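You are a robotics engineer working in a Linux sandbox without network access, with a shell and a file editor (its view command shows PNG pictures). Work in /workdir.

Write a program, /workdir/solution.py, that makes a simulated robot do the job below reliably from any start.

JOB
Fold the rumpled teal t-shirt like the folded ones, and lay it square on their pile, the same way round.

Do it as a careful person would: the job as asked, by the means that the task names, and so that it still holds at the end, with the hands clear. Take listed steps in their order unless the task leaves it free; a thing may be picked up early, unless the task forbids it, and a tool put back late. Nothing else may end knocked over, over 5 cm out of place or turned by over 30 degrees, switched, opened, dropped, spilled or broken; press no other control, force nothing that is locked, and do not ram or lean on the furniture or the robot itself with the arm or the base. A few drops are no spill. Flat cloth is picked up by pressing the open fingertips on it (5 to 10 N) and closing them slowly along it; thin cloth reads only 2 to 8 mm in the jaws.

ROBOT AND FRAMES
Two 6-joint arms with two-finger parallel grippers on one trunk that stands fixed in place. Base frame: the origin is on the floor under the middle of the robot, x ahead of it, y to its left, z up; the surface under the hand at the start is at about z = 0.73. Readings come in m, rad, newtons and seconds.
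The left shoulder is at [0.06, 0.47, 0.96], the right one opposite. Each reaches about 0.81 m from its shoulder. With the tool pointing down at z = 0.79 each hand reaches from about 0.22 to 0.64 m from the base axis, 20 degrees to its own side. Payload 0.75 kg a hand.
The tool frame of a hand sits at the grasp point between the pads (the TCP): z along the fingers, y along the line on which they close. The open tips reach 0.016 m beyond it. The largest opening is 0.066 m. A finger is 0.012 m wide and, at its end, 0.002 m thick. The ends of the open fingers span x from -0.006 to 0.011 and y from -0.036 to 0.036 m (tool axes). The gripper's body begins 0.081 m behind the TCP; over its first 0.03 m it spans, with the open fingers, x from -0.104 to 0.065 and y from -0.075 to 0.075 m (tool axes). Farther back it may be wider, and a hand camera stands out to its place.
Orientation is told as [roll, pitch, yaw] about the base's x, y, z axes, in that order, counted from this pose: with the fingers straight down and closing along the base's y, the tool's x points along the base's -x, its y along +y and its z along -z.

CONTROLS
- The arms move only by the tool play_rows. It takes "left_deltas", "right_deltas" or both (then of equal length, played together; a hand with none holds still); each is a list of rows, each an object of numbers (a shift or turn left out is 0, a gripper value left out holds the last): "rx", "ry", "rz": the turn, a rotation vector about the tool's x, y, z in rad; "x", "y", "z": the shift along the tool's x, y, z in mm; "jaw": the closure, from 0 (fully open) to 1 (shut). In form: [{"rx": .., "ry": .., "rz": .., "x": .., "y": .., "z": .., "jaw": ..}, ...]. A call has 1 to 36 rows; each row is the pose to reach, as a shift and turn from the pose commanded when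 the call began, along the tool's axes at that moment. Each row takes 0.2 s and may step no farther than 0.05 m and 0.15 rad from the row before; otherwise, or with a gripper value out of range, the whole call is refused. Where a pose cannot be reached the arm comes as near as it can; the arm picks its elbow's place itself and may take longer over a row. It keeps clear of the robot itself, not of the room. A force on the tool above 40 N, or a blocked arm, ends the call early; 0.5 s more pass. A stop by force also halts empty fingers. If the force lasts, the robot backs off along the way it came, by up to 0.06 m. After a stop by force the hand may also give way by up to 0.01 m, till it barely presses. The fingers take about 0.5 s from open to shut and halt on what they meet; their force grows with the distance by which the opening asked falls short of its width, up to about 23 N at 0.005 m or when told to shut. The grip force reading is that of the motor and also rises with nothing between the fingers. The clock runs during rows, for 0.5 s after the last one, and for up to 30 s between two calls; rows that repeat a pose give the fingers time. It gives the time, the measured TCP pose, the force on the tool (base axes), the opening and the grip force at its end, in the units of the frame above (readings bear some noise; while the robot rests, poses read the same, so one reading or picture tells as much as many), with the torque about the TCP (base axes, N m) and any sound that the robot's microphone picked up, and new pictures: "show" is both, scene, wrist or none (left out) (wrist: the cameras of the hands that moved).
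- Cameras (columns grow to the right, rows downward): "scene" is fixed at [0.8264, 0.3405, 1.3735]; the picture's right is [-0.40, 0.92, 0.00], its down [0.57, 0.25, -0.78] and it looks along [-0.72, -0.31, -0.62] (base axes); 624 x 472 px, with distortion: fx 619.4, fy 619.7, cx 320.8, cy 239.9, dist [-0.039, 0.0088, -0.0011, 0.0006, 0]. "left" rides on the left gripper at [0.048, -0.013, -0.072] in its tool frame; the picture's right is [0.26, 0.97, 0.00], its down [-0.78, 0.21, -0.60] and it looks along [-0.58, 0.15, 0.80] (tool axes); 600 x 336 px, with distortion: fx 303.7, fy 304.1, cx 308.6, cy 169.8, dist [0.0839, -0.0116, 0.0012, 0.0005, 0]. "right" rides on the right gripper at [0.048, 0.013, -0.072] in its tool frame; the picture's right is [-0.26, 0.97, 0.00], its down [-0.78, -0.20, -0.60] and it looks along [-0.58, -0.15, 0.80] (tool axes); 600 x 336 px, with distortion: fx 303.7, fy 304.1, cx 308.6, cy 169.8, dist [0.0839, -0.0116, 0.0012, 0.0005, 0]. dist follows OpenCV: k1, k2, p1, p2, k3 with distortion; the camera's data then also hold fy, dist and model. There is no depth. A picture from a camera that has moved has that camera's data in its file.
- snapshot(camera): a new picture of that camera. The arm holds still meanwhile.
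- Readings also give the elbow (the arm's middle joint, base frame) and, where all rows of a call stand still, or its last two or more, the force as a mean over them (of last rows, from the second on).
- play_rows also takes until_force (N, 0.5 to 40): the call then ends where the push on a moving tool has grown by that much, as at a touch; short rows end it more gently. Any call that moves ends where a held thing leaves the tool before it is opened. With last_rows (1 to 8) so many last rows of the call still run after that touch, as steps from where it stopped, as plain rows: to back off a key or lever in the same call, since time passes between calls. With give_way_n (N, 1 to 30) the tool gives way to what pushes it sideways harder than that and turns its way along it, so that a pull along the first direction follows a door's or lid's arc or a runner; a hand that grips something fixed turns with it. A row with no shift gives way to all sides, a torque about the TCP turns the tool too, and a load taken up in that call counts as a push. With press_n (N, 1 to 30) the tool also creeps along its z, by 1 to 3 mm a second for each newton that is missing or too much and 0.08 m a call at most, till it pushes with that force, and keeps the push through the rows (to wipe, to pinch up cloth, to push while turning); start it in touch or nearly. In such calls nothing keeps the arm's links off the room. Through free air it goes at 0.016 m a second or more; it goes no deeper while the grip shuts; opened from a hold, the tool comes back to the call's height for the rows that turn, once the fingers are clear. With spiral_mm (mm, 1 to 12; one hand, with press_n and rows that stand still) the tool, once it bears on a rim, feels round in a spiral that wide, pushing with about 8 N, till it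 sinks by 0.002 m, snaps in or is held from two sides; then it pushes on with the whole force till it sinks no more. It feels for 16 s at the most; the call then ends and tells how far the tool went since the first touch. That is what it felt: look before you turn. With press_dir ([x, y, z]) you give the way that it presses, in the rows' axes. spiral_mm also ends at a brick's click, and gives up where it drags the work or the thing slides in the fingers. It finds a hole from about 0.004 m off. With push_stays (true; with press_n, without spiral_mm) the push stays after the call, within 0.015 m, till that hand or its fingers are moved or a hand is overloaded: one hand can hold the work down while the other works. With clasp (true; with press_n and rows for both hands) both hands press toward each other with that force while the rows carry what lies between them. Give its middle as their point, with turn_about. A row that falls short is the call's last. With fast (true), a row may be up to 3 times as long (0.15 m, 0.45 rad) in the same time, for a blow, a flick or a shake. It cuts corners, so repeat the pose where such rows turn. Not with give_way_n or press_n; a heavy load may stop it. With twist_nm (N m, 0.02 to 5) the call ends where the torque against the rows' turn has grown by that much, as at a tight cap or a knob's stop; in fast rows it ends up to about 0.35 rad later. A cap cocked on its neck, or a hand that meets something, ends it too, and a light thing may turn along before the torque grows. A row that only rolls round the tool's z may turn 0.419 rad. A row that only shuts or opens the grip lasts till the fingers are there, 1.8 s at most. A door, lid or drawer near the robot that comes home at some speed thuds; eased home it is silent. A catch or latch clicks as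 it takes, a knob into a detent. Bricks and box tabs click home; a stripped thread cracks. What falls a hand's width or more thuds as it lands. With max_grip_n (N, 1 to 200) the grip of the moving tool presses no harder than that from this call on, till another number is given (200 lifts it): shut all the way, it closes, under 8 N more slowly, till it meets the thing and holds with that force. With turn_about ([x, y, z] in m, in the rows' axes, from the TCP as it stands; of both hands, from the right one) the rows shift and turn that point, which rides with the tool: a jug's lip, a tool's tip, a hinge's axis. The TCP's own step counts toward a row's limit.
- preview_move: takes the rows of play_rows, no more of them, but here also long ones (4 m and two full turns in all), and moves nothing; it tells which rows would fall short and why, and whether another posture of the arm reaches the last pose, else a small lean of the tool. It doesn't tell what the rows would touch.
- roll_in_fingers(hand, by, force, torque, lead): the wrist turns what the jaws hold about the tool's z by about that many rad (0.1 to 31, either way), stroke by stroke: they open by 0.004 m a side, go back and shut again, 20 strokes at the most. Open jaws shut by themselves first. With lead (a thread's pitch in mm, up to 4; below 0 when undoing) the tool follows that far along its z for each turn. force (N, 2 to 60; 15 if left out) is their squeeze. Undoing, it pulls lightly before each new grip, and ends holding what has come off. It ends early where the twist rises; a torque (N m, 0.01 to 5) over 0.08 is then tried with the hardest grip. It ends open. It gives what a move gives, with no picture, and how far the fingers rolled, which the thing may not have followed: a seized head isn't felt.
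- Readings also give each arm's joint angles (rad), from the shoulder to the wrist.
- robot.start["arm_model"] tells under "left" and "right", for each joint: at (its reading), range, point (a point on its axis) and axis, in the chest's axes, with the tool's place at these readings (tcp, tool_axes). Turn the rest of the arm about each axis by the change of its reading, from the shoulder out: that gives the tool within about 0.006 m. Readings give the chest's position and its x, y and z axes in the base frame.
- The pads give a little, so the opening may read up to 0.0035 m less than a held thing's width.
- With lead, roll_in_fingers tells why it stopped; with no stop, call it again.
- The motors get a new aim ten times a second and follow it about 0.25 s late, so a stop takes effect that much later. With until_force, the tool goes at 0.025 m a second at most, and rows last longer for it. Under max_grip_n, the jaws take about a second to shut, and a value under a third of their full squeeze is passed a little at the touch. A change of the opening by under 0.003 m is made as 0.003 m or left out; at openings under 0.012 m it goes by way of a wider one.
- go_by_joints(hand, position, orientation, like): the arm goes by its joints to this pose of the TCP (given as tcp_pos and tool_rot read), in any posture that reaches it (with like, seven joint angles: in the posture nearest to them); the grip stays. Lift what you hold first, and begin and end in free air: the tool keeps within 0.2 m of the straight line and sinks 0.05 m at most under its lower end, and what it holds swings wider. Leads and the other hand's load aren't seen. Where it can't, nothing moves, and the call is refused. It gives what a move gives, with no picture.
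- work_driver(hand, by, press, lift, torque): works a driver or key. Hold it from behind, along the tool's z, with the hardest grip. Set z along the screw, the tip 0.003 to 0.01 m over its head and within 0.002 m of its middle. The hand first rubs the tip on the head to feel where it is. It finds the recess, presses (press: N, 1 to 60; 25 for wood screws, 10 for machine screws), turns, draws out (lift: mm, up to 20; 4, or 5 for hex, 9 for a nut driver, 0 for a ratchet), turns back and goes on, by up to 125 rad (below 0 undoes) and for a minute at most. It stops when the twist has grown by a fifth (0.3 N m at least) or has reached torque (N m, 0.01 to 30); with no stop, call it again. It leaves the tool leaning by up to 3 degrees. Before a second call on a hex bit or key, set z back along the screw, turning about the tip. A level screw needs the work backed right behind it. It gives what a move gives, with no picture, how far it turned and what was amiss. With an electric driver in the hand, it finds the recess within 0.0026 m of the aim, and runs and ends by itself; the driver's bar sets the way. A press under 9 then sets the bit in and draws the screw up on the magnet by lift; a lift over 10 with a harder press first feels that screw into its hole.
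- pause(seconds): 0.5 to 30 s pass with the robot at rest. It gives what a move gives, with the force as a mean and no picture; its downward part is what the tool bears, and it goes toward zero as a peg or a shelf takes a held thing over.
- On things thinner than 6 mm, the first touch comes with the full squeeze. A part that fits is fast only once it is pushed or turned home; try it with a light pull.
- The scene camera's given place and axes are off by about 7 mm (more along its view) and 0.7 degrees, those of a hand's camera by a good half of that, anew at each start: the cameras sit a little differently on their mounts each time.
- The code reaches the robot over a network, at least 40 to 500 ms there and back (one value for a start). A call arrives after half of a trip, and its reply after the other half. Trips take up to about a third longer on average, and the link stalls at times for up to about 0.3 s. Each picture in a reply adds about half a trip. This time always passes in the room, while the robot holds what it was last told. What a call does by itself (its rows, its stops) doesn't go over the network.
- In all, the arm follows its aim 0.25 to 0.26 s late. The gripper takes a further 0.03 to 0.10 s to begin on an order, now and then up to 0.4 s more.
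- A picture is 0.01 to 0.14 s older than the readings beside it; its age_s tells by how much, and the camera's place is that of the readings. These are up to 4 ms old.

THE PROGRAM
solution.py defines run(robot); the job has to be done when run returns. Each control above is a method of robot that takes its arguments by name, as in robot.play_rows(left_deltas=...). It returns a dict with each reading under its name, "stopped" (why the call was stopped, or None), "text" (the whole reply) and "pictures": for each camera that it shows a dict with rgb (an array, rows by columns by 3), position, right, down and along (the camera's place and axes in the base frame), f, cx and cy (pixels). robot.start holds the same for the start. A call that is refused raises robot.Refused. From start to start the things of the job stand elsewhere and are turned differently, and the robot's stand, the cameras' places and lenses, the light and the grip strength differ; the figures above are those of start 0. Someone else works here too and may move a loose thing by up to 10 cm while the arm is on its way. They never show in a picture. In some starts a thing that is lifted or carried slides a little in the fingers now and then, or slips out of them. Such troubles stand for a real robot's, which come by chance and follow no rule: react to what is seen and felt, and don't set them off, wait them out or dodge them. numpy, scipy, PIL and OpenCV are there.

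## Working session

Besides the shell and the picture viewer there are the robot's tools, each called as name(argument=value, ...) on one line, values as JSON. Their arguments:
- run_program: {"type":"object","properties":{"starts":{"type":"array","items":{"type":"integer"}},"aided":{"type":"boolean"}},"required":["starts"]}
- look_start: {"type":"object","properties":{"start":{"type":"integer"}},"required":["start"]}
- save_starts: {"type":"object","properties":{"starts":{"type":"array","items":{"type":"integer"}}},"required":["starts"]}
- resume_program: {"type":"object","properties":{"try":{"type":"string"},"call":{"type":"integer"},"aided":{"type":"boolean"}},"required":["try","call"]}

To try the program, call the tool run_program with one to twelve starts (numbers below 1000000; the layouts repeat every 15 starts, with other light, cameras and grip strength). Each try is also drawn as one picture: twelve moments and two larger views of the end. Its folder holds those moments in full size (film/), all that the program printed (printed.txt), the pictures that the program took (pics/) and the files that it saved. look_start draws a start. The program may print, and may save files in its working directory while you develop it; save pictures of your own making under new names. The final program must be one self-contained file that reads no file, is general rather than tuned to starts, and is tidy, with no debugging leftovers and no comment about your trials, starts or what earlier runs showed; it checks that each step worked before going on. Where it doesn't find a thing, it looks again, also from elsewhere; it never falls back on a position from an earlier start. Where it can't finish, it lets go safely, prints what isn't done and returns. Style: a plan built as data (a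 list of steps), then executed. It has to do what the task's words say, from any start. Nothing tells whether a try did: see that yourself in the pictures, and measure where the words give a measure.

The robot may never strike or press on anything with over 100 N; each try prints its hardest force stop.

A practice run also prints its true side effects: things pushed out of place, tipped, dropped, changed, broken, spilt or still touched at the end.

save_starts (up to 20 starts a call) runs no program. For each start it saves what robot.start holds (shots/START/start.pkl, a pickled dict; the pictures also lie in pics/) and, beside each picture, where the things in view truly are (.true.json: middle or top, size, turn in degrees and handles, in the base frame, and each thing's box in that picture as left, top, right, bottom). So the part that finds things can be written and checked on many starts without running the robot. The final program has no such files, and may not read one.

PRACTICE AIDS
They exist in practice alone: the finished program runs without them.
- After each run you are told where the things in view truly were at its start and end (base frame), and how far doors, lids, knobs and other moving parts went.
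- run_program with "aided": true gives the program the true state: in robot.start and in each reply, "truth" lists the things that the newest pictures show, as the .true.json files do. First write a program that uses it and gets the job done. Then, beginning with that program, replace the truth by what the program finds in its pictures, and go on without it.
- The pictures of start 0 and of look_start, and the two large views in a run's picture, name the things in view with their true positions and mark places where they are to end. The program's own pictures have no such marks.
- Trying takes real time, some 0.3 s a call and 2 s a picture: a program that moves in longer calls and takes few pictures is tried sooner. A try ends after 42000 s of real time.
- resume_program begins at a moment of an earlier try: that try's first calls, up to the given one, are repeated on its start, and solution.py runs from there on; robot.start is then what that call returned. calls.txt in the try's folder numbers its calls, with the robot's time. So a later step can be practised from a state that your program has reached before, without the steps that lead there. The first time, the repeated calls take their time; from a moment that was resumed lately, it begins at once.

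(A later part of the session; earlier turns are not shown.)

```bash
cd /workdir; sed -n 1,420p src/p5_job.py
```

```text
# ---------------------------------------------------------------- the job

def mirrored(*points):
    return np.r_[points, np.conj(points)]


STRING = Drape(0.0, [(0.5, 0.53), (0.36, 0.39), (0.04, 0.06), (0.0, 0.025)], mirrored(0.02j, 0.25 + 0.07j, 0.48 + 0.03j))
SHAKE = Drape(0.44, [(0.34, 0.33), (0.29, 0.22), (0.0, 0.025)], mirrored(0.22j, 0.27 + 0.17j))
FLATTEN = Drape(0.29, [(0.16, 0.48), (0.36, 0.47), (0.36, 0.47), (0.33, 0.35), (0.04, 0.05), (0.0, 0.02)],
                mirrored(-0.025 + 0.16j, 0.33 + 0.19j, 0.44 + 0.1j))
# The rows for each leg of FLATTEN: it swings the shirt out beyond the hands' reach before it is drawn flat.
FLING = (2, 2, 1, 9, 2)
HALVE = Drape(None, [(0.24, 0.255), (0.03, 0.05), (0.0, 0.025)], mirrored(-0.025 + 0.11j, 0.135j, 0.1 + 0.145j, 0.2 + 0.11j))
HALF_OUTLINE = mirrored(-0.02, -0.02 + 0.08j, -0.02 + 0.16j, 0.06 + 0.195j, 0.12 + 0.22j, 0.15 + 0.18j, 0.18 + 0.14j, 0.215 + 0.06j, 0.21)
STACK = Drape(None, [(0.28, 0.295), (0.14, 0.15), (0.04, 0.05), (0.0, 0.022)], None, 0.25)
TUCK = Drape(None, STACK.way[1:], None, 0.04)

# How cloth is pinched: the opening, how far below the surface the fingertips are sent, and the least
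# that the jaws read when they hold enough layers.
Grip = namedtuple("Grip", "opening depth thickness")
TIP_GRIP, HEM_GRIP = Grip(0.04, -0.001, 0.001), Grip(0.035, 0.004, 0.001)
SIDE_GRIP, FOLD_GRIP = Grip(0.042, 0.006, 0.0024), Grip(0.054, 0.008, 0.0042)

# The first side's fold, and the second's, come to lie this far beyond the fingertips that held them.
STACK_BULGE, TUCK_BULGE = 0.026, 0.018
# The share of its length, from the hem, at which the shirt is halved, and how far from its ends the half is taken.
HALVING_SHARE, END_INSET, FOLD_SPAN = 0.485, 0.022, 0.162
# How far toward the pile's collar the middle between the hands is set down.
STACK_AHEAD = -0.009
# The rounded edges of a shirt on the pile make it look this much smaller all round.
ROUNDING = 0.006
HEM_INSET, FOLD_STRETCH, LONGEST_SPAN, MOST_EFFORT = 0.001, 0.009, 0.5, 60
# A hand that presses down slides away from its shoulder by this share of the way that it is held back.
SPLAY = 0.6
TAUT_FORCE, SLIDE_FORCE = 14, 10
# The board under the pile: its top, its rim beside the shirts, and the way over which it swings into line behind a finger.
BOARD_Z, BOARD_RIM, SLEW = TABLE_Z + 0.008, 0.022, 0.31
LONGEST_SLIDE = 0.135


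def shifted(poses, shift):
    return {arm: Pose(pose.position + shift, pose.axes) for arm, pose in poses.items()}


def parted(poses, shift):
    """The left hand shifted this way and the right hand the other."""
    return {arm: Pose(pose.position + at(arm.side * shift, 0.0), pose.axes) for arm, pose in poses.items()}


def ring(middle, radius):
    return middle + radius * np.exp(0.25j * np.pi * np.arange(8))


class Job:
    """What the robot knows of the table, and the steps and tests that PLAN is made of."""

    def __init__(self, robot):
        self.body = Body(robot)
        self.arms = self.body.arms
        self.samples = {}
        self.table = self.pile = self.home = self.cloth = self.hem = self.front = self.half = self.package = None
        self.on_pile = self.pile_moved = False
        self.widest = SHAKE.span

    # -------------------------------------------------------- looking

    def travel(self, poses, opening, show=None):
        """Bring hands to these poses through free air; a hand that is not needed, or might meet the other, rests first."""
        gaps = [gap({arm: by_joints(arm, arm.goal, pose, share) for arm, pose in poses.items()}) for share in np.linspace(0, 1, 9)]
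        close = min(gaps) < min(0.2, gaps[0], gaps[-1])
        rests = {arm: posture(arm, *OVERVIEWS[-1]) for arm in self.arms if close or arm not in poses}
        rests = {arm: rest for arm, rest in rests.items() if rows_needed(arm.goal, rest) > 0.5}
        stopped = (rests and self.body.move(Way(rests), between=by_joints)
                   or self.body.move(Way(poses, opening), Way(poses), between=by_joints, show=show))
        if stopped:
            raise Setback(stopped)

    def view_from(self, poses):
        self.travel(poses, JAW_SPAN, "wrist")
        views = self.body.views()
        self.samples.update((view.arm, view) for view in views)
        return views

    def views_from(self, postures):
        return [view for numbers in postures for view in self.view_from({arm: posture(arm, *numbers) for arm in self.arms})]

    def close_views(self, points, z, count, earlier=()):
        arm, views = min(self.arms, key=lambda arm: abs(flat(arm.shoulder) - points.mean())), list(earlier)
        for _ in range(count):
            views += self.view_from({arm: vantage(self.samples[arm], points, z, views)})
        return views

    def survey(self):
        """Calibrate the arms and find the table and the pile; a second round looks from other places."""
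        views = []
        for offset in (0, (-0.02, 0.03, -0.01, 0.15, 0.05, -0.05)):
            views += self.views_from(np.add(SURVEY, offset))
            for arm in self.arms:
                mask_fingers(arm, views)
            table = find_table(views) if len(calibrate(self.arms, views)) >= 10 else None
            near = None if table is None else spot_pile(views, table)
            if near is not None:
                for arm in self.arms:
                    arm.walls = far_edges(table)
                self.measure_pile(near)
                self.table = table
                return
        raise Setback("the table or the pile cannot be made out")

    def measure_pile(self, near):
        """Find the pile close to a point: by its orange shirt, or by the teal one once that covers it."""
        views = []
        for radius in (0.14, 0.19, 0.24):
            views = self.close_views(ring(near, radius), TABLE_Z + 0.06, 2 if views else 3, views)
            pile = self.pile_under_shirt(views) if self.on_pile else find_pile(views, near)
            if pile:
                self.pile = pile
                self.home = self.home if self.pile_moved else pile
                return
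        raise Setback("the pile cannot be made out")

    def pile_under_shirt(self, views):
        cloth = Cloth(views, self.cloth.z)
        package = cloth.folded(cloth.z) if cloth.whole else None
        if package is None:
            return None
        slant, offset = package.collar / self.package.collar, self.pile.middle - self.package.middle
        self.cloth, self.package = cloth, package
        return self.pile._replace(middle=package.middle + slant * offset, collar=slant * self.pile.collar)

    def look(self):
        """Find the shirt and work out how it lies."""
        if self.table is None:
            self.survey()
        self.hem = self.front = self.half = self.package = None
        if self.on_pile:
            self.cloth = Cloth(self.close_views(ring(self.pile.middle, 0.16), self.pile.top, 3), self.pile.top + 0.018)
            self.on_pile = self.cloth.area > 0 and (self.cloth.inside(ring(self.pile.middle, 0.06)) > 0).any()
        if not self.on_pile:
            views = self.views_from(OVERVIEWS)
            self.cloth = Cloth(views)
            if not self.cloth.whole:
                views += self.views_from([numbers for numbers in SURVEY if numbers not in OVERVIEWS])
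                self.cloth = Cloth(views)
            if self.cloth.area < 0.008:
                raise Setback("the shirt cannot be found")
            if self.cloth.area < 0.055:
                self.cloth = Cloth(views, TABLE_Z + 0.02)
            elif self.cloth.area < 0.095:
                self.half = Cloth(views, TABLE_Z + 0.01).front(SHIRT_LENGTH / 2 + 0.01)
            if self.is_pile_home():
                self.hem, self.front = self.cloth.hem(), self.cloth.front(SHIRT_LENGTH)
        self.package = self.cloth.folded(self.cloth.z)

    def room(self):
        """How far each cell of ROOM_GRID lies inside the table's edge and clear of the pile."""
        return np.min([self.table, beyond(self.pile, ROOM_GRID.points) - 0.04]
                      + [-0.03 - wall.beyond(ROOM_GRID.points) for wall in self.body.left.walls], 0)

    # -------------------------------------------------------- tests

    @property
    def width(self):
        return self.pile.width + 2 * ROUNDING

    @property
    def length(self):
        return self.pile.length + 2 * ROUNDING

    @property
    def fold_line(self):
        """How far from its middle the shirt's sides are folded."""
        return self.width / 2 - 0.004

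    @property
    def pinch_line(self):
        """How far from the pile's middle a pinch still has both fingers on it."""
        return self.pile.width / 2 - FOLD_GRIP.opening / 2 - 0.005

    def is_pile_home(self):
        return abs(self.pile.middle - self.home.middle) < 0.03 and abs(np.angle(self.pile.collar / self.home.collar)) < 0.3

    def is_at_hand(self):
        return not self.on_pile and self.is_pile_home() and self.pinch_effort(*self.cloth.tips(0.024), LOOSE) < 20

    def shows_hem(self):
        return self.hem is not None

    def lies_face_up(self):
        return self.front is not None

    def is_halved(self):
        half = self.half
        return (half is not None and abs(half.length - self.length) < 0.024 and half.bow < 0.012
                and ((half.cloth.outline - half.neck) / half.way).real.max() < 0.018)

    def is_folded(self):
        package = self.package
        return (package is not None and abs(package.width - self.width) < 0.026 and abs(package.length - self.length) < 0.026
                and beyond(package, self.cloth.outline).max() < 0.017)

    def is_ready_to_stack(self):
        return self.is_halved() and self.station() is None

    def loose_side(self):
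        """The side on which the shirt hangs over the pile's edge while its other side is folded under, else 0."""
        emblem, pile = self.cloth.emblem, self.pile
        if self.on_pile and emblem is not None and abs(emblem - pile.middle - pile.collar * (self.length / 2 - NECK_TO_PRINT)) < 0.06:
            rows = emblem + pile.collar * np.linspace(-0.06, 0.1, 17)
            over = {side: self.cloth.reach(rows, 1j * side * pile.collar) - self.fold_line for side in (1, -1)}
            for side in over:
                if over[side].max() > 0.03 > np.abs(over[-side]).max():
                    return side
        return 0

    def is_stacked(self):
        if not (self.on_pile and self.is_folded()):
            return False
        misses = (corners_of(self.package) - corners_of(self.pile._replace(width=self.width, length=self.length))) / self.pile.collar
        return max(np.abs(misses.real).max(), np.abs(misses.imag).max()) < 0.023

    def is_done(self):
        return self.is_stacked() and self.is_pile_home()

    # -------------------------------------------------------- handling cloth

    def pinch(self, poses, grip):
        """Press the open fingertips on the cloth and close them along it; a hand that gets too little goes deeper."""
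        body = self.body
        poses = {arm: Pose(pose.position + 0.008 * abs(pose.axes[2, 0]) * UP, pose.axes) for arm, pose in poses.items()}
        self.travel(shifted(poses, 0.14 * UP), grip.opening)
        if body.move(Way(shifted(poses, 0.035 * UP), rows=4), show="wrist") or not all([arm.settle() for arm in poses]):
            raise Setback("the hands cannot get at the shirt")
        if not self.on_pile and self.cloth.has_moved(body.views()):
            raise Setback("the shirt has been moved")
        lacking = poses
        for depth in grip.depth + np.array([0.0, 0.004, 0.008]):
            down = {arm: Pose(pose.position + at(SPLAY * (depth + 0.003) * unit(flat(arm.shoulder - pose.position)), -depth), pose.axes)
                    for arm, pose in lacking.items()}
            if body.move(Way(shifted(lacking, 0.008 * UP), grip.opening), Way(down, rows=2), Way(down), Way(down, 0.0)):
                body.move(Way({arm: arm.goal for arm in lacking}, 0.0))
            lacking = {arm: pose for arm, pose in lacking.items() if not grip.thickness <= arm.width < 0.6 * grip.opening}
            if not lacking:
                return
        if not all(0.001 <= arm.width < 0.6 * grip.opening for arm in lacking):
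            raise Setback("a pinch came up empty")

    def let_go(self, arms, away=0j):
        """Open the hands where they are, then take them up."""
        poses = {arm: arm.goal for arm in arms}
        if self.body.move(Way(poses, 0.03), Way(shifted(poses, at(away, 0.025)), rows=2), Way(shifted(poses, at(away, 0.14)))):
            self.body.move(Way({arm: Pose(arm.goal.position + 0.1 * UP, arm.goal.axes) for arm in arms}, 0.03))

    def withdraw(self):
        """Open and raise whichever hand is down at the table."""
        low = [arm for arm in self.arms if arm.pose().position[2] < TABLE_Z + 0.13]
        if low:
            self.let_go(low)

    def pull_taut(self, poses, line, most):
        """Part the hands until the cloth between them pulls; returns how far each went."""
        self.body.move(Way(parted(poses, 0.015 * line), rows=2))
        self.body.move(Way(parted(poses, most * line)), until_force=TAUT_FORCE)
        return np.mean([arm.side * (flat(arm.goal.position - pose.position) / line).real for arm, pose in poses.items()]) * line

    def put_back(self, poses):
        """Go back along a lift that was cut short, and let go where it began."""
        reached = np.argmin([sum(rows_needed(arm.goal, pose) for arm, pose in stop.items()) for stop in poses])
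        self.body.move(*map(Way, poses[1:reached][::-1]), Way(shifted(poses[0], 0.02 * UP)))
        self.let_go(poses[0])

    def perform(self, move, grip, spread=0.0, fling=None):
        """Pinch, lift, lay down and let go. While it hangs, the cloth may be spread by up to so much."""
        if move.effort > MOST_EFFORT:
            raise OutOfReach("the hands cannot do that from here")
        self.pinch(move.poses[0], grip)
        poses, last = move.poses, move.holds[-1]
        stopped = self.body.move(*map(Way, poses[1:move.hang + 1]))
        if stopped:
            self.put_back(poses[:move.hang + 1])
            raise Setback(stopped)
        if spread > 0.03:
            gained = self.pull_taut(poses[move.hang], last.line, spread / 2)
            poses = [parted(stop, gained) for stop in poses]
        if fling:
            stopped = self.body.move(*(Way(stop, rows=rows) for stop, rows in zip(poses[move.hang + 1:], fling)), fast=True)
        else:
            stopped = self.body.move(*map(Way, poses[move.hang + 1:]))
        if stopped:
            self.body.move(Way(poses[-1]))
        self.let_go(poses[0], 0.015 * unit(last.middle - move.holds[-2].middle))

    def pinch_effort(self, first, second, leans=ROUGH):
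        return np.min([effort(self.arms, [hold], leans) for hold in pinches(first, second)], 0)

    def takes(self, first, second, leans=FINE):
        """The ways of pinching two points that are not much harder than the easiest."""
        holds = pinches(first, second)
        efforts = [effort(self.arms, [hold], leans) for hold in holds]
        return [hold for hold, own in zip(holds, efforts) if own < min(efforts) + 4]

    # -------------------------------------------------------- steps with the shirt

    def fetch(self):
        """Drag the shirt by one end to where both hands can take it."""
        if not (self.on_pile or self.is_pile_home()):
            return self.return_pile()
        places = ROOM_GRID.points[::6, ::6][self.room()[::6, ::6] > 0.05]
        tips, floor = ([self.pile.middle] * 2, self.pile.top) if self.on_pile else (self.cloth.tips(0.024), TABLE_Z)
        moves = []
        for tip, other in (tips, tips[::-1]):
            apart = np.abs(other - places)
            costs = (self.pinch_effort(places, places + unit(other - places) * np.clip(apart, 0.3, SHAKE.span))
                     + excess((0.38 - apart) / 0.03) + 5 * np.abs(places - tip))
            for arm in self.arms:
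                best = np.argmin(costs + excess((np.abs(places - flat(arm.shoulder)) - 0.64) / 0.02))
                holds = [Hold(tip + share * (places[best] - tip), z, unit(places[best] - tip))
                         for share, z in ((0, floor), (0.1, floor + 0.08), (0.5, floor + 0.12), (1, TABLE_Z + 0.025))]
                move = plan_move([arm], holds[:2], holds[2:], LOOSE)
                moves.append(move._replace(drawback=costs[best]))
        self.perform(cheapest(moves), TIP_GRIP)

    def string_out(self):
        """Hang the shirt by one end and lay it out in a line, then by the end that hung lowest."""
        def afterwards(place):
            return self.pinch_effort(place(0.02), place(0.46))

        held = self.cloth.middle
        for again in (False, True):
            if again:
                self.look()
            tip = max(self.cloth.tips(0.018), key=lambda tip: abs(tip - held))
            arm = min(self.arms, key=lambda arm: abs(tip - flat(arm.shoulder)))
            move = cheapest(plan_drape([arm], self.room(), Hold(tip, TABLE_Z, 1j), STRING, trail, afterwards, LOOSE) for trail in (1, -1))
            self.perform(move, TIP_GRIP)
            held = move.holds[-1].middle
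        self.widest = LONGEST_SPAN

    def shake_out(self):
        """Lift the shirt by its two furthest tips, pull it taut and lay it down again."""
        def afterwards(place):
            return self.pinch_effort(place(0.25 + 0.145j), place(0.25 - 0.145j))

        tips = self.cloth.tips(0.024)
        drape = SHAKE._replace(span=max(abs(tips[0] - tips[1]), 0.28))
        move = cheapest(plan_drape(self.arms, self.room(), pinch, drape, 1, afterwards, LOOSE) for pinch in self.takes(*tips, LOOSE))
        self.perform(move, TIP_GRIP, self.widest - drape.span)

    def lay_flat(self):
        """Lift the shirt by the corners of its hem and lay it down with the print on top."""
        def afterwards(place):
            return self.pinch_effort(place(0.2 + 0.145j), place(0.2 - 0.145j))

        way, emblem = unit(self.hem[-1] - self.hem[0]), self.cloth.emblem
        first, last = self.hem[0] + way * (0.014 + 1j * HEM_INSET), self.hem[-1] + way * (-0.014 + 1j * HEM_INSET)
        face_up = emblem is not None and ((emblem - first) / way).imag > 0.18 and self.cloth.reach(emblem, 1j * way) > 0.08
        move = cheapest(plan_drape(self.arms, self.room(), pinch, FLATTEN, np.sign((pinch.line / way).real) * (-1 if face_up else 1),
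                                   afterwards) for pinch in self.takes(first, last))
        self.perform(move, HEM_GRIP, fling=FLING)

    def halve(self):
        """Lift the shirt across its middle and lay it down on its lower half, clear of the pile's way."""
        def afterwards(place):
            return self.onward(place, *self.stations).min(-1)

        front, goals = self.front, self.stations[0]
        lane = self.lane(goals._replace(middle=goals.middle[0]))
        room = np.min([self.room()] + [beyond(pile, ROOM_GRID.points) + 0.02 for pile in lane], 0)
        sides = (front.place(HALVING_SHARE * front.length + 1j * side * (front.half_width(side) - 0.014)) for side in (1, -1))
        self.perform(cheapest(plan_drape(self.arms, room, pinch, HALVE._replace(span=pinch.span + FOLD_STRETCH),
                                         np.sign((1j * front.way / pinch.line).real), afterwards)
                              for pinch in self.takes(*sides)), SIDE_GRIP)

    def stack_holds(self, pile, side, hand, span):
        """The holds with which a halved shirt, taken by the fold line of one side, is laid on a pile.

        `hand` is 1 if the left hand has the collar's end, else -1. The shirt is laid so far to that side
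        that the other fold line comes to lie where it can be pinched.
        """
        middle = pile.middle + pile.collar * (STACK_AHEAD + 1j * side * (2 * self.fold_line - self.pinch_line - STACK_BULGE))
        return drape_holds(STACK._replace(span=span + FOLD_STRETCH), middle, hand * pile.collar, side * hand, pile.top)

    def tuck_holds(self, pile, side, hand, span, ahead=STACK_AHEAD):
        """The holds with which the side that hangs over a pile's edge is folded under."""
        middle = pile.middle + pile.collar * (ahead + 1j * side * (self.width / 2 - TUCK_BULGE))
        return drape_holds(TUCK._replace(span=span + FOLD_STRETCH), middle, hand * pile.collar, side * hand, pile.top)

    def stack_efforts(self, pile):
        """How hard it is to fold the shirt onto a pile, for each first side and hand that may be used."""
        pile, span = pile._replace(collar=pile.collar + 0 * pile.middle), FOLD_SPAN
        return {(side, hand): effort(self.arms, self.tuck_holds(pile, -side, hand, span)[::-2]
                                     + self.stack_holds(pile, side, hand, span)[::3], ALOFT, pile)
                for side in (1, -1) for hand in (1, -1)}

    def onward(self, place, goals, costs):
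        """How hard it is to draw the pile to each goal and fold a halved shirt onto it there.

        `place` gives the points of one or more such shirts on the table, `costs` are the goals' stack_efforts.
        """
        way, efforts, first = place(1) - place(0), [], goals._replace(middle=np.ravel(goals.middle)[0])
        for (side, hand), cost in costs.items():
            pinch = Hold(place(0.1 + 1j * side * self.fold_line), TABLE_Z, hand * way, FOLD_SPAN)
            own = effort(self.arms, [pinch], WRY, first) + 0.5 * swing_between(pinch.line, hand * goals.collar) ** 2
            efforts.append(np.add.outer(own, cost))
        outline = np.array([place(point) for point in HALF_OUTLINE])[..., None]
        clearance = np.min([beyond(pile, outline).min(0) for pile in self.lane(goals)], 0)
        return np.min(efforts, 0) + excess((BOARD_RIM + 0.017 - clearance) / 0.005) + 25 * np.abs(goals.middle - self.pile.middle)

    def stack(self):
        """Lift the halved shirt by one side's fold line and draw it onto the pile, so that this side folds under."""
        half, moves = self.half, []
        for side in (1, -1):
            for hand, pinch in zip((-1, 1), pinches(*half.cloth.ends(half.way, side * self.fold_line, END_INSET))):
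                holds = self.stack_holds(self.pile, side, hand, pinch.span)
                move = plan_move(self.arms, lifting(pinch, holds[0], STACK.clear), holds, pile=self.pile)
                afterwards = effort(self.arms, self.tuck_holds(self.pile, -side, hand, pinch.span)[::-1], ALOFT, self.pile)
                moves.append(move._replace(drawback=afterwards + crossing(pinch)))
        self.perform(cheapest(moves), FOLD_GRIP)
```

```bash
cd /workdir; sed -n 420,570p src/p5_job.py
```

```text
        self.perform(cheapest(moves), FOLD_GRIP)
        self.on_pile = True

    def tuck(self):
        """Lift the side that hangs over the pile's edge by its fold line and lay it down folded under."""
        pile, side, moves = self.pile, self.loose_side(), []
        offset = min(self.fold_line, self.pinch_line - side * ((self.cloth.emblem - pile.middle) / pile.collar).imag)
        for hand, pinch in zip((-1, 1), pinches(*self.cloth.ends(pile.collar, side * offset, END_INSET), pile.top)):
            holds = self.tuck_holds(pile, side, hand, pinch.span, ((pinch.middle - pile.middle) / pile.collar).real)
            moves.append(plan_move(self.arms, lifting(pinch, holds[0], TUCK.clear), holds, pile=pile))
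        self.perform(cheapest(moves), FOLD_GRIP)

    # -------------------------------------------------------- steps with the pile

    @cached_property
    def stations(self):
        """Places on the table at which both hands can fold a shirt onto the pile, and their stack_efforts.

        Those that leave most room for the shirt, being furthest to the pile's own side, come first.
        """
        home = self.home
        shoulder = min((flat(arm.shoulder) for arm in self.arms), key=lambda shoulder: abs(shoulder - home.middle))
        shifts = np.add.outer(np.linspace(-0.16, 0.1, 14), 1j * np.linspace(-0.5, 0.5, 51)).ravel()
        shifts = home.collar * shifts[np.abs(shifts.real) <= 0.5 * np.abs(shifts.imag)]
        overhang = excess((home.length / 2 + 0.01 - ROOM_GRID.sample(self.table, home.middle + shifts)) / 0.005)
        near = np.argsort(overhang + stretch(self.arms, [Hold(home.middle + shifts, home.top, 1j)])
                          + np.abs(home.middle + shifts - shoulder))[:250]
        shifts, overhang = shifts[near], overhang[near]
        costs = {key: cost + overhang for key, cost in self.stack_efforts(home._replace(middle=home.middle + shifts)).items()}
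        best = np.argsort(np.min(list(costs.values()), 0) + 250 * np.abs(home.middle + shifts - shoulder))[:40]
        return home._replace(middle=home.middle + shifts[best]), {key: cost[best] for key, cost in costs.items()}

    def lane(self, goal):
        """The places that the pile passes on its way to a goal."""
        return [goal._replace(middle=middle) for middle in np.linspace(self.pile.middle, goal.middle, 6)]

    def station(self):
        """Where the pile had best be drawn for the halved shirt; None if it is about as good where it lies."""
        goals, costs = self.stations
        efforts = self.onward(self.half.place, goals, costs)
        goal = goals._replace(middle=goals.middle[efforts.argmin()])
        here = self.onward(self.half.place, self.pile, self.stack_efforts(self.pile)).min()
        return goal if here > efforts.min() + 3 and abs(goal.middle - self.pile.middle) > 0.015 else None

    def slide_pile(self, goal, lean):
        """Move the pile a stretch toward a goal by a fingertip on the rim of its board; the finger leans away from the shirts.

        The spot that is touched is the one that also turns the board the way the goal lies.
        """
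        body, pile = self.body, self.pile
        shift = goal.middle - pile.middle
        shift /= np.ceil(abs(shift) / LONGEST_SLIDE)
        outward = 1j * pile.collar * np.sign(((self.stations[0].middle[-1] - self.home.middle) / pile.collar).imag)
        spots = outward * ((pile.width + BOARD_RIM) / 2 + 1j * np.linspace(-0.08, 0.08, 33))
        slant = np.clip(np.angle(goal.collar / pile.collar), -abs(shift), abs(shift))
        ways = shift + spots * (np.exp(1j * slant) - 1)
        bearings = np.angle(spots / ways)
        turns = 2 * np.arctan(np.tan(bearings / 2) * np.exp(-np.abs(ways) / SLEW)) - bearings
        margins = ROOM_GRID.sample(self.table, pile.middle + np.array([spots, spots + ways]))
        best = np.argmin(np.abs(turns - slant) + excess((0.03 - margins) / 0.02).sum(0))
        points = pile.middle + spots[best] + np.array([0, ways[best] + 0.012 * unit(ways[best])])
        first, last = cheapest(poking(arm, points, BOARD_Z, -outward, lean) for arm in self.arms).poses
        arm, aside = next(iter(first)), at(0.015 * outward, 0.0)
        self.travel(shifted(first, 2 * aside + 0.13 * UP), 0.0)
        if (body.move(Way(shifted(first, aside + 0.012 * UP), rows=10), Way(shifted(first, 0.5 * aside + 0.008 * UP)))
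                or not arm.settle() or body.move(Way(shifted(first, 0.005 * UP)), Way(first))):
            raise Setback("the hand cannot get at the board")
        self.pile_moved = True
        body.move(Way(first, rows=4), Way(last, rows=int(abs(shift) / 0.014) + 1),
                  press_n=SLIDE_FORCE, press_dir=(-arm.command.axes[2]).tolist())
        rest = {arm: arm.pose()}
        body.move(Way(shifted(rest, lean * 4 * aside + 0.06 * UP)), Way(shifted(rest, 4 * aside + 0.22 * UP)),
                  Way(shifted(rest, 4 * aside + 0.18 * UP), rows=2))
        arm.stay()
        self.measure_pile(pile.middle + shift)

    def draw_pile(self):
        self.measure_pile(self.pile.middle)
        for _ in range(6):
            goal = self.station()
            if goal is None:
                return
            self.slide_pile(goal, 0.45)

    def return_pile(self):
        """Slide the pile back, stopping a little short so that the board stays on the table."""
        goal = self.home._replace(middle=self.home.middle + 0.008 * unit(self.pile.middle - self.home.middle))
        self.measure_pile(self.pile.middle)
        for _ in range(5):
            if abs(self.pile.middle - goal.middle) > 0.018:
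                self.slide_pile(goal, 0.7)


# ---------------------------------------------------------------- the plan

# A step is skipped when its result, or that of a later one, shows. It is given up for an earlier one after so many tries.
Step = namedtuple("Step", "name act done tries")

PLAN = [
    Step("bring the shirt within reach of both hands", Job.fetch, Job.is_at_hand, np.inf),
    Step("string it out if shaking did not help", Job.string_out, Job.is_at_hand, 3),
    Step("shake it out until its hem shows", Job.shake_out, Job.shows_hem, 1),
    Step("lay it flat and face up", Job.lay_flat, Job.lies_face_up, 3),
    Step("fold it in half", Job.halve, Job.is_halved, 2),
    Step("draw the pile within reach of both hands", Job.draw_pile, Job.is_ready_to_stack, np.inf),
    Step("lay it on the pile with one side folded under", Job.stack, Job.loose_side, 3),
    Step("fold the other side under", Job.tuck, Job.is_stacked, 3),
    Step("slide the pile back to its place", Job.return_pile, Job.is_done, np.inf),
]
MOST_STEPS = 36


def execute(job, plan):
    """Look, then take the step after the furthest one whose result shows; returns the steps that are left."""
    left, tries = plan, np.zeros(len(plan))
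    for _ in range(MOST_STEPS):
        number = 0
        try:
            job.look()
            ready = [0] + [k + 1 for k, step in enumerate(plan) if step.done(job)]
            left = plan[ready[-1]:]
            if not left:
                break
            number = max((k for k in ready if tries[k] < plan[k].tries), default=0)
            print(plan[number].name)
            plan[number].act(job)
            tries[number] += 1
            tries[number + 1:] = 0
        except (Setback, job.body.robot.Refused) as setback:
            print(f"  setback: {setback}")
            tries[number] += np.inf if isinstance(setback, OutOfReach) else 0.5
            job.withdraw()
    return left


def run(robot):
    job = Job(robot)
    left = execute(job, PLAN)
    try:
        if left and job.pile_moved and not job.is_pile_home():
            job.return_pile()
        job.travel({arm: posture(arm, *OVERVIEWS[-1]) for arm in job.arms}, JAW_SPAN)
    except (Setback, robot.Refused) as setback:
        print(f"  setback: {setback}")
        job.withdraw()
    print("Not done: " + "; ".join(step.name for step in left) if left else "Done: the shirt lies folded on the pile.")
```

```bash
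cd /workdir; cat src/p4_plan.py
```

```text
# ---------------------------------------------------------------- choosing poses

# Postures for looking, the same for both hands but mirrored: x, y, z, yaw, pitch, roll.
OVERVIEWS = [(0.48, 0.14, 1.15, 0.6, -0.6, -0.6), (0.4, 0.3, 1.2, 0.4, -0.4, -0.4), (0.28, 0.29, 1.2, 0.7, -0.7, -0.3)]
SURVEY = [(0.3, 0.27, 1.15, 1.8, -0.8, -0.5), (0.53, 0.24, 1.05, 1.8, -0.8, 0.5), (0.38, 0.15, 1.25, 0.8, -0.5, -0.6),
          *OVERVIEWS, (0.41, 0.13, 0.98, -0.5, -0.4, -0.6), (0.5, 0.2, 0.98, -1.0, -0.3, 0.5),
          (0.57, 0.25, 0.98, -2.3, -0.1, 0.4), (0.54, 0.13, 0.98, -2.7, -0.2, 0.3), (0.54, 0.29, 0.98, -2.6, 0.1, 0.0),
          (0.37, 0.13, 1.25, -2.7, -0.9, 0.5), (0.29, 0.22, 1.15, 2.4, -0.8, -0.6)]


def posture(arm, x, y, z, yaw, pitch, roll):
    return Pose(np.array([x, y * arm.side, z]), tool_axes(yaw * arm.side, pitch, roll * arm.side))


def vantage(sample, points, z, earlier):
    """A pose from which the camera of a sample view sees these points whole, sharply and from a new side."""
    arm, random = sample.arm, np.random.default_rng(len(earlier))
    yaw, pitch, roll, distance, across, down = random.uniform(
        (-np.pi, -1.0, -0.7, 0.25, -0.25, -0.25), (np.pi, 0.6, 0.7, 0.6, 0.25, 0.05), (30000, 6)).T
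    axes = tool_axes(yaw, pitch, roll)
    camera = axes @ sample.mount.axes
    sight = np.einsum("nij,nj->ni", camera, at(across + 1j * down, 1.0))
    origin = at(points.mean(), z) - distance[:, None] * sight
    position = origin - axes @ sample.mount.position
    free = np.pad(~arm.fingers[1:-1, 1:-1], 1).astype(np.uint8)
    margin = cv2.remap(cv2.distanceTransform(free, cv2.DIST_L2, 3),
                       sample.pixels_of((at(points, z) - origin[:, None]) @ camera), None, cv2.INTER_NEAREST)
    slant = flat(sight) / -sight[:, 2]
    cost = (arm.strain(position, axes, 0.88) + excess((0.97 - position[:, 2]) / 0.02) + excess((position[:, 0] - 0.72) / 0.03)
            + excess(-position[:, 1] * arm.side / 0.03) + excess((18 - margin) / 6).sum(1)
            + 5 * distance + np.abs(slant) ** 2 + 0.03 * ((arm.solve(position, axes)[0] - arm.angles) ** 2).sum(1))
    for view in earlier:
        ray = at(points.mean(), z) - view.camera().position
        cost += 4 * np.exp(-np.abs(slant - flat(ray) / -ray[2]) ** 2 / 0.4 ** 2)
    return Pose(position[cost.argmin()], axes[cost.argmin()])


# Fingertips with cloth between them: their middle and height, the line from the right hand to the left,
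# how far apart they are, and how far the fingers had best lean ahead, square to that line.
Hold = namedtuple("Hold", "middle z line span lean", defaults=(0.0, 0.0))


def tip_of(arm, hold):
    return at(hold.middle + arm.side * hold.line * hold.span / 2, hold.z)


def pinches(first, second, z=TABLE_Z):
    """The two ways of taking a pair of points, one with each hand."""
    return [Hold((first + second) / 2, z, sign * unit(first - second), np.abs(first - second)) for sign in (1, -1)]


class Leans:
    """Attitudes that a hand may take on a line of cloth, and how awkward it is to pinch in each.

    The fingers close across the line, and in the pinch their tips are level. `care` tells how much twisting
    the cloth matters, `stride` how far a joint may turn from one hold to the next.
    """

    def __init__(self, yaws, pitches, rolls, care, stride):
        self.care, self.stride = care, stride
        yaw, pitch, roll = (part.ravel() for part in np.meshgrid(yaws, pitches, rolls))
        self.axes = tool_axes(yaw, pitch, roll)
        self.ahead = np.arctan2(-self.axes[:, 1, 2], -self.axes[:, 2, 2])
        self.awkward = care * yaw ** 2 + pitch ** 2 + excess((np.abs(pitch) - 0.6) / 0.1)
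        self.pinching = np.flatnonzero(np.isclose(roll, 0) & (np.abs(pitch) < 0.8) & (care * yaw ** 2 < 2.5))


def fan(most, count):
    return np.linspace(-most, most, count)


ROUGH = Leans([0.0], fan(0.9, 13), fan(1.4, 9), 6, 3.0)
WRY = Leans(fan(0.6, 5), fan(0.75, 11), [0.0], 6, 3.0)
FINE = Leans(fan(0.9, 13), fan(0.9, 13), fan(1.5, 21), 6, 1.2)
LOOSE = Leans(fan(1.5, 13), fan(0.9, 13), fan(1.5, 11), 0.4, 1.5)
ALOFT = Leans(fan(0.3, 3), fan(0.75, 7), fan(1.2, 9), 6, 3.0)


def crowding(arm, hold, axes):
    """Grows from 0 as the gripper's body nears the plane halfway to the other hand."""
    span = np.asarray(hold.span)[..., None]
    inward = -arm.side * flat(gripper_body(-FINGERTIP * axes[..., 2], axes)) / np.asarray(hold.line)[..., None, None]
    return (span > 0) * excess((inward.real.max(-1) + 0.014 - span / 2) / 0.005)


def route(arm, holds, leans, pile):
    """How hard it is to pinch at the first hold and go through the others, and the hand's axes at each.

    The fields of the holds may be arrays, to weigh many moves at once.
    """
    totals, attitudes, pinching = [], [], leans.pinching
    twist = leans.care * (1 - leans.axes[pinching, 0] @ leans.axes[:, 0].T)
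    for facing in (1, -1):
        total, chosen, angles = 0, [], []
        for hold in holds:
            axes = ((tool_axes(np.angle(facing * hold.line)) @ FINGERS_DOWN)[..., None, :, :]
                    @ (leans.axes if chosen else leans.axes[pinching]))
            tip = tip_of(arm, hold)[..., None, :]
            cost = 3 * arm.strain(tip - FINGERTIP * axes[..., 2], axes, pile=pile) + 3 * crowding(arm, hold, axes)
            if chosen:
                cost = (cost + 0.25 * (facing * leans.ahead - np.asarray(hold.lean)[..., None]) ** 2)[..., None, :] + twist
                axes = np.take_along_axis(axes, cost.argmin(-1)[..., None, None], -3)
                total = total + cost.min(-1)
            else:
                total = cost + leans.awkward[pinching]
            chosen.append(axes)
            angles.append(arm.solve(tip - FINGERTIP * axes[..., 2], axes)[0])
        totals.append(total + 10 * excess(np.abs(np.diff(angles, axis=0)) - leans.stride).sum((0, -1)))
        attitudes.append(np.stack(chosen, -3))
    totals, attitudes = np.concatenate(totals, -1), np.concatenate(attitudes, -4)
    return totals.min(-1), np.take_along_axis(attitudes, totals.argmin(-1)[..., None, None, None, None], -4)[..., 0, :, :, :]


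def crossing(hold):
    """Grows from 0 as the hands cross over."""
    return excess((-hold.line.imag - 0.2) / 0.15)


def effort(arms, holds, leans=ROUGH, pile=None):
    """A rough measure of how hard these moves are."""
    return sum(route(arm, holds, leans, pile)[0] for arm in arms) + (len(arms) > 1) * crossing(holds[0])


def stretch(arms, holds):
    """A still rougher measure: it grows from 0 as the holds get too far from the shoulders."""
    return sum(excess((np.linalg.norm(tip_of(arm, hold) - arm.shoulder, axis=-1) - 0.72) / 0.03) for hold in holds for arm in arms)


def gap(poses):
    """The least distance between the middle lines of the two arms."""
    lines = []
    for arm, pose in poses.items():
        joints = arm.links(arm.solve(*pose)[0])[0]
        lines.append(np.r_[np.linspace(joints[2], joints[4], 7), np.linspace(joints[4], pose.position, 5)])
    return np.linalg.norm(lines[0][:, None] - lines[1], axis=-1).min() if len(lines) > 1 else np.inf


# How hard a move is, the poses of the hands at each hold, the number of the hold at which the cloth hangs before
# it is laid down, and what else speaks against the move.
Move = namedtuple("Move", "effort holds poses hang drawback", defaults=(0, 0.0))


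def cheapest(moves):
    return min(moves, key=lambda move: move.effort + move.drawback)


def plan_move(arms, lift, lay, leans=FINE, pile=None):
    holds = lift + lay
    cost, poses = 0, [{} for _ in holds]
    for arm in arms:
        own, attitudes = route(arm, holds, leans, pile)
        for hold, axes, stop in zip(holds, attitudes, poses):
            stop[arm] = Pose(tip_of(arm, hold) - FINGERTIP * axes[:, 2], axes)
        cost += own
    return Move(cost + sum(excess((0.135 - gap(stop)) / 0.01) for stop in poses), holds, poses, len(lift))


def swing_between(first, last):
    """The angle from one line of the hands to another, the way round that does not cross the arms."""
    return np.angle(last / 1j) - np.angle(first / 1j)


def lifting(pinch, hang, clear):
    """Holds that take the cloth from the pinch straight up by `clear` and then round to where it hangs."""
    swing = swing_between(pinch.line, hang.line)
    count = max(3, int(np.ceil(abs(swing) / 0.45)))
    return [pinch] + [Hold(pinch.middle + share * (hang.middle - pinch.middle),
                           pinch.z + max(np.sqrt(share) * (hang.z - pinch.z), clear), pinch.line * np.exp(1j * share * swing),
                           pinch.span + share * (hang.span - pinch.span), share * hang.lean)
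                      for share in np.arange(count) / count]


# How cloth is laid down by dragging it: the span of the hands; their way, as distance still to go and
# height; the outline that the cloth will have, as distance behind the hands + i * place along their line;
# and how far it is first lifted straight up.
Drape = namedtuple("Drape", "span way outline clear", defaults=(0.06,))


def drape_holds(drape, middle, line, trail, floor=TABLE_Z):
    return [Hold(middle - 1j * line * trail * behind, floor + height, line, drape.span, 0.5 * trail)
            for behind, height in drape.way]


def cramp(room, points):
    """Grows from 0 as cloth at these points nears the bounds of the room."""
    margin = ROOM_GRID.sample(room, points)
    return (excess((0.015 - margin) / 0.012) + 0.15 * excess(1 - margin / 0.06)).sum(0)


def plan_drape(arms, room, pinch, drape, trail, afterwards, leans=FINE):
    """The best move that takes the cloth at the pinch and lays it down again within the room.

    The cloth comes to lie ahead of the hands' line if `trail` is 1 and behind it if -1. `afterwards` tells how
    hard the next step would be, given a function that places points of the drape's outline on the table.
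    """
    middles = ROOM_GRID.points[::4, ::4][room[::4, ::4] > 0]
    middles, lines = (part.ravel() for part in np.meshgrid(middles, 1j * np.exp(1j * np.radians(np.arange(-96, 97, 6)))))

    def place(local):
        return middles + lines * (local.imag - 1j * trail * local.real)

    cost = cramp(room, place(drape.outline[:, None])) + 0.3 * swing_between(pinch.line, lines) ** 2
    far = stretch(arms, drape_holds(drape, middles, lines, trail))
    best = np.argsort(cost + far)[:3000]
    middles, lines, cost, far = middles[best], lines[best], cost[best], far[best]
    cost = cost + afterwards(place)
    best = np.argsort(cost + far)[:500]
    middles, lines, cost = middles[best], lines[best], cost[best]
    holds = drape_holds(drape, middles, lines, trail)
    rough = cost + effort(arms, [holds[-1] if leans is LOOSE else pinch._replace(line=pinch.line + 0 * lines)] + holds,
                          ROUGH)
    moves = []
    for k in np.argsort(rough)[:8]:
        holds = drape_holds(drape, middles[k], lines[k], trail)
        moves.append(plan_move(arms, lifting(pinch, holds[0], drape.clear), holds, leans)._replace(drawback=cost[k]))
    return cheapest(moves)


def poking(arm, points, z, inward, least_lean):
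    """A move in one attitude that sets the end of the shut fingers on each point; they lean toward `inward`."""
    axes = tool_axes(*(part.ravel() for part in np.meshgrid(
        np.linspace(-np.pi, np.pi, 48, endpoint=False), np.linspace(-1.1, 1.1, 23), np.linspace(-1.1, 1.1, 23))))
    ends = np.array([(-0.006, 0.0, FINGERTIP), (0.011, 0.0, FINGERTIP)]) @ np.swapaxes(axes, -1, -2)
    end = np.take_along_axis(ends, ends[..., 2].argmin(-1)[:, None, None], 1)[:, 0]
    lean = (flat(axes[..., 2]) / inward).real / -axes[:, 2, 2]
    way = at(np.linspace(points[0], points[-1], 4), z)[:, None] - end
    angles = arm.solve(way, axes)[0]
    cost = (arm.strain(way, axes).sum(0) + excess((least_lean - lean) / 0.05) + 3 * (1 + axes[:, 2, 2])
            + 0.5 * (flat(axes[..., 0]) / inward).real ** 2 + 0.02 * ((angles[0] - arm.angles) ** 2).sum(1)
            + 10 * excess(np.abs(np.diff(angles, axis=0)) - 1).sum((0, 2)))
    best = cost.argmin()
    return Move(cost[best], points, [{arm: Pose(at(point, z) - end[best], axes[best])} for point in points])
```

```bash
cd /workdir; cat src/p1_arm.py
```

```text
"""Fold the teal t-shirt like the ones on the pile and lay it square on top of them.

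The arms are first calibrated against the grain of the table. The shirt is shaken out, laid flat by
its hem and halved; its sides are folded under as it is laid on the pile. That takes both hands, so
the pile is drawn within their reach on its board and slid back afterwards. After every step the
robot looks at the shirt and goes on from the furthest step of PLAN whose result it sees.

Points on the table are complex numbers x + iy in the base frame; a direction is one of length 1.
"""
from collections import namedtuple
from functools import cached_property

import cv2
import numpy as np
from scipy.spatial.transform import Rotation

TABLE_Z = 0.73
UP = np.array([0.0, 0.0, 1.0])


class Setback(Exception):
    """A step did not work out."""


class OutOfReach(Setback):
    """A step cannot be done where the shirt lies now."""


# ---------------------------------------------------------------- geometry

def at(point, z):
    point = np.asarray(point)
    return np.stack(np.broadcast_arrays(point.real, point.imag, z), -1).astype(float)


def flat(position):
    return position[..., 0] + 1j * position[..., 1]


def unit(vector):
    return vector / np.abs(vector)


def turn(vector):
    return Rotation.from_rotvec(vector).as_matrix()


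def turn_between(first, second):
    """The rotation vector, in the axes of `first`, that leads to `second`."""
    return Rotation.from_matrix(first.T @ second).as_rotvec()


def excess(value):
    return np.maximum(value, 0.0) ** 2


FINGERS_DOWN = np.diag([-1.0, 1.0, -1.0])


def tool_axes(yaw, pitch=0.0, roll=0.0):
    """The hand's camera faces `yaw`; the fingers lean ahead by `pitch` and to the left by `roll`."""
    angles = np.stack(np.broadcast_arrays(yaw, -np.asarray(pitch), roll), -1)
    matrices = Rotation.from_euler("ZYX", angles.reshape(-1, 3)).as_matrix()
    return matrices.reshape(angles.shape[:-1] + (3, 3)) @ FINGERS_DOWN


# ---------------------------------------------------------------- arms

ELBOW = np.array([0.0596, 0.0, 0.3])
UPPER_ARM, ELBOW_OFFSET = np.linalg.norm(ELBOW), np.arctan2(ELBOW[0], ELBOW[2])
FOREARM, HAND, FINGERTIP, JAW_SPAN = 0.3, 0.2, 0.016, 0.066
WRIST_REACH, FULL_STRETCH = 0.58, 0.598
STAND_FRONT, STAND_TOP = 0.175, 0.85
GRIPPER_BODY = np.array([(x, side * y, z) for side in (1, -1) for x, y, z in (
    (0.068, 0.03, -0.081), (0.03, 0.075, -0.081), (-0.03, 0.075, -0.081), (-0.104, 0.03, -0.081),
    (-0.118, 0.02, -0.12), (0.07, 0.02, -0.12), (0.0, 0.055, -0.04), (0.0, 0.04, -HAND))])
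# Expected size of an arm's errors: joint offsets, shift and tilt of its base, shift and turn of its camera.
ERROR_SIZES = np.array([0.01, 0.01, 0.012, 0.04, 0.04, 0.07] + [0.004, 0.004, 0.012, 0.004, 0.004]
                       + [0.004] * 3 + [0.007] * 3)
ARM_ERRORS = 11

Pose = namedtuple("Pose", "position axes")


class Wall(namedtuple("Wall", "point outward")):
    """An edge of the table beyond which other furniture may stand."""

    def beyond(self, points):
        return ((points - self.point) / self.outward).real


def gripper_body(position, axes):
    return position[..., None, :] + GRIPPER_BODY @ np.swapaxes(axes, -1, -2)


class Arm:
    """Kinematics of one arm, and the difference between where it reads and where it truly is."""

    def __init__(self, name, side):
        self.name, self.side = name, side
        self.shoulder = np.array([0.06, 0.47 * side, 0.96])
        self.errors = np.zeros(len(ERROR_SIZES))
        self.opening, self.walls = JAW_SPAN, []
        self.read = self.angles = self.width = self.command = self.goal = self.trim = self.fingers = None

    def take_reading(self, reply):
        axes = Rotation.from_euler("xyz", reply[f"{self.name}_tool_rot"]).as_matrix() @ FINGERS_DOWN
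        self.read = Pose(np.array(reply[f"{self.name}_tcp_pos"]), axes)
        self.angles = np.delete(reply[f"{self.name}_joint angles"], 2)
        self.angles[[0, 3, 5]] *= -self.side
        self.width = reply[f"{self.name}_gripper_width"]

    def stay(self):
        """Take the place where the hand has come to rest as the one commanded."""
        self.command, self.goal, self.trim = self.read, self.pose(), np.zeros(3)

    def settle(self):
        """From now on make up for how far the hand rests from its goal; False if that is too far."""
        miss = self.goal.position - self.pose().position
        close = np.linalg.norm(miss) < 0.035
        self.trim = self.trim + close * miss
        return close

    def links(self, angles):
        """A point on each joint's axis, that axis, and the pose of the tool."""
        position, axes, points, hinges = self.shoulder, np.eye(3), [], []
        for angle, hinge, link in zip(angles, np.eye(3)[[2, 1, 1, 2, 1, 2]],
                                      (0 * UP, ELBOW, FOREARM * UP, 0 * UP, 0 * UP, HAND * UP)):
            points.append(position)
            hinges.append(axes @ hinge)
            axes = axes @ turn(angle * hinge)
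            position = position + axes @ link
        return np.array(points), np.array(hinges), Pose(position, axes)

    def solve(self, position, axes):
        """Joint angles for any number of poses, and the distance of the wrist from the shoulder."""
        wrist = position - HAND * axes[..., 2] - self.shoulder
        distance = np.linalg.norm(wrist, axis=-1)
        swing = np.angle(flat(wrist))
        bend = np.arccos(np.clip((distance ** 2 - UPPER_ARM ** 2 - FOREARM ** 2) / (2 * UPPER_ARM * FOREARM), -1, 1))
        lean = np.arctan2(np.abs(flat(wrist)), wrist[..., 2]) - np.angle(UPPER_ARM + FOREARM * np.exp(1j * bend))
        out = np.exp(1j * swing)
        forearm = np.stack([at(out * np.cos(lean + bend), -np.sin(lean + bend)), at(1j * out, 0.0),
                            at(out * np.sin(lean + bend), np.cos(lean + bend))], -2)
        hand = forearm @ axes
        return np.stack([swing, lean - ELBOW_OFFSET, bend + ELBOW_OFFSET,
                         np.arctan2(hand[..., 1, 2], hand[..., 0, 2]), np.arccos(np.clip(hand[..., 2, 2], -1, 1)),
                         np.arctan2(hand[..., 2, 1], -hand[..., 2, 0])], -1), distance

    def strain(self, position, axes, floor=TABLE_Z, pile=None):
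        """Grows from 0 as a pose nears the arm's limits or the gripper nears the floor, the pile, the stand or a wall."""
        angles, distance = self.solve(position, axes)
        body = gripper_body(position, axes)
        if pile:
            floor = np.where(beyond(pile, flat(body).T).T < 0.02, pile.top - 0.005, floor)
        off_stand = np.minimum(np.maximum(body[..., 0] - STAND_FRONT, body[..., 2] - STAND_TOP).min(-1),
                               np.maximum(position[..., 0] - STAND_FRONT - 0.01, position[..., 2] - STAND_TOP))
        berth = np.interp(body[..., 2], (0.97, 1.0, 1.15, 1.25), (0.065, 0.0, 0.0, -0.3))
        walls = sum(excess((berth + wall.beyond(flat(body))).max(-1) / 0.012) for wall in self.walls)
        return (walls + excess((distance - WRIST_REACH) / 0.015) + excess((np.abs(angles[..., 0]) - 1.6) / 0.2)
                + excess((angles[..., 1] - 1.12) / 0.07)
                + excess((angles[..., 2] - 2.9) / 0.12) + excess((np.abs(angles[..., 3]) - 2.0) / 0.4)
                + excess((angles[..., 4] - 2.0) / 0.12) + excess((0.45 - angles[..., 4]) / 0.2)
                + excess((np.abs(angles[..., 5]) - 2.8) / 0.15)
                + excess((floor + 0.03 - body[..., 2]).max(-1) / 0.012) + excess((0.037 - off_stand) / 0.01))

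    def error_slope(self, angles, point):
        """How each of the errors shifts and turns something that rides on the hand at this point."""
        points, hinges, tool = self.links(angles)
        eye, zero = np.eye(3), np.zeros((3, 3))
        tilt = np.cross(eye[:2], point - at(0.4, TABLE_Z)).T
        return np.block([[np.cross(hinges, point - points).T, eye, tilt, tool.axes, zero],
                         [hinges.T, zero, eye[:, :2], zero, tool.axes]])

    def corrected(self, pose, angles, sign):
        twist = sign * self.error_slope(angles, pose.position)[:, :ARM_ERRORS] @ self.errors[:ARM_ERRORS]
        return Pose(pose.position + twist[:3], turn(twist[3:]) @ pose.axes)

    def pose(self):
        """Where the tool truly is."""
        return self.corrected(self.read, self.angles, 1)

    def aim(self, pose):
        """The pose to command so that the tool truly comes to this one, as far as the arm is long enough."""
        position, axes = self.corrected(pose, self.solve(*pose)[0], -1)
        wrist = position + self.trim - HAND * axes[:, 2] - self.shoulder
        return Pose(position + self.trim - wrist * max(1 - FULL_STRETCH / np.linalg.norm(wrist), 0.0), axes)


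# ---------------------------------------------------------------- motion

ROW_SHIFT, ROW_TURN, ROWS_PER_CALL, FAST_PACE = 0.045, 0.135, 36, 3

# Where the hands go next ({arm: Pose}), how wide they open on the way, and in how many rows at least.
Way = namedtuple("Way", "poses opening rows", defaults=(None, 1))


def rows_needed(first, second):
    return max(np.linalg.norm(second.position - first.position) / ROW_SHIFT,
               np.linalg.norm(turn_between(first.axes, second.axes)) / ROW_TURN)


def straight(arm, start, end, share):
    return Pose(start.position + share * (end.position - start.position),
                start.axes @ turn(share * turn_between(start.axes, end.axes)))


def by_joints(arm, start, end, share):
    """Between two poses in free air; the hand does not dip on the way."""
    first, last = arm.solve(*start)[0], arm.solve(*end)[0]
    position, axes = arm.links(first + share * (last - first))[2]
    lowest = min(start.position[2] + share * (end.position[2] - start.position[2]), 1.0)
    return Pose(position + max(lowest - position[2], 0.0) * UP, axes)


class Body:
    """Moves both arms through true poses and keeps their readings."""

    def __init__(self, robot):
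        self.robot = robot
        self.arms = self.left, self.right = Arm("left", 1), Arm("right", -1)
        self.reply = robot.start
        for arm in self.arms:
            arm.take_reading(robot.start)
            arm.stay()

    def move(self, *ways, between=straight, show=None, **options):
        """Go through the ways; returns why the robot stopped early, or None."""
        arms = [arm for arm in self.arms if any(arm in way.poses for way in ways)]
        paths = {arm: [(arm.goal, arm.opening)] for arm in arms}
        pace = FAST_PACE if options.get("fast") else 1
        for way in ways:
            ends = {arm: (paths[arm][-1][0], way.poses.get(arm) or paths[arm][-1][0]) for arm in arms}
            samples = [[between(arm, *ends[arm], k / 8) for k in range(9)] for arm in arms]
            count = max(way.rows, int(np.ceil(8 / pace * max(rows_needed(*pair) for poses in samples
                                                             for pair in zip(poses, poses[1:])))))
            for arm in arms:
                before = paths[arm][-1][1]
                after = way.opening if way.opening is not None and arm in way.poses else before
                paths[arm] += [(between(arm, *ends[arm], k / count), before + (after - before) * k / count)
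                               for k in range(1, count + 1)]
        return self.play({arm: path[1:] for arm, path in paths.items()}, pace, show, **options)

    def play(self, paths, pace, show, **options):
        length = len(next(iter(paths.values())))
        for first in range(0, length, ROWS_PER_CALL):
            call = dict(options)
            if show and first + ROWS_PER_CALL >= length:
                call["show"] = show
            for arm, path in paths.items():
                call[f"{arm.name}_deltas"] = self.rows(arm, path[first:first + ROWS_PER_CALL], pace)
            self.reply = self.robot.play_rows(**call)
            for arm in self.arms:
                arm.take_reading(self.reply)
            short = [arm for arm in paths if any(key.startswith(f"{arm.name} hand out") for key in self.reply)]
            behind = max(np.linalg.norm(arm.read.position - arm.command.position) for arm in paths) > 0.04
            stopped = self.reply["stopped"] or ("a hand fell short" if short and behind else None)
            for arm in paths if stopped else short:
                arm.stay()
            if stopped:
                return stopped
        return None

    @staticmethod
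    def rows(arm, path, pace):
        origin, rows = arm.command, []
        for arm.goal, arm.opening in path:
            aim = arm.aim(arm.goal)
            arm.command = straight(arm, arm.command, aim, 1 / max(rows_needed(arm.command, aim) / (1.08 * pace), 1))
            numbers = [*1000 * origin.axes.T @ (arm.command.position - origin.position),
                       *turn_between(origin.axes, arm.command.axes), np.clip(1 - arm.opening / JAW_SPAN, 0, 1)]
            rows.append(dict(zip(("x", "y", "z", "rx", "ry", "rz", "jaw"), map(float, numbers))))
        return rows

    def views(self):
        """The hand cameras' pictures of the last reply."""
        pictures = self.reply.get("pictures") or {}
        return [View(arm, pictures[arm.name]) for arm in self.arms if arm.name in pictures]
```

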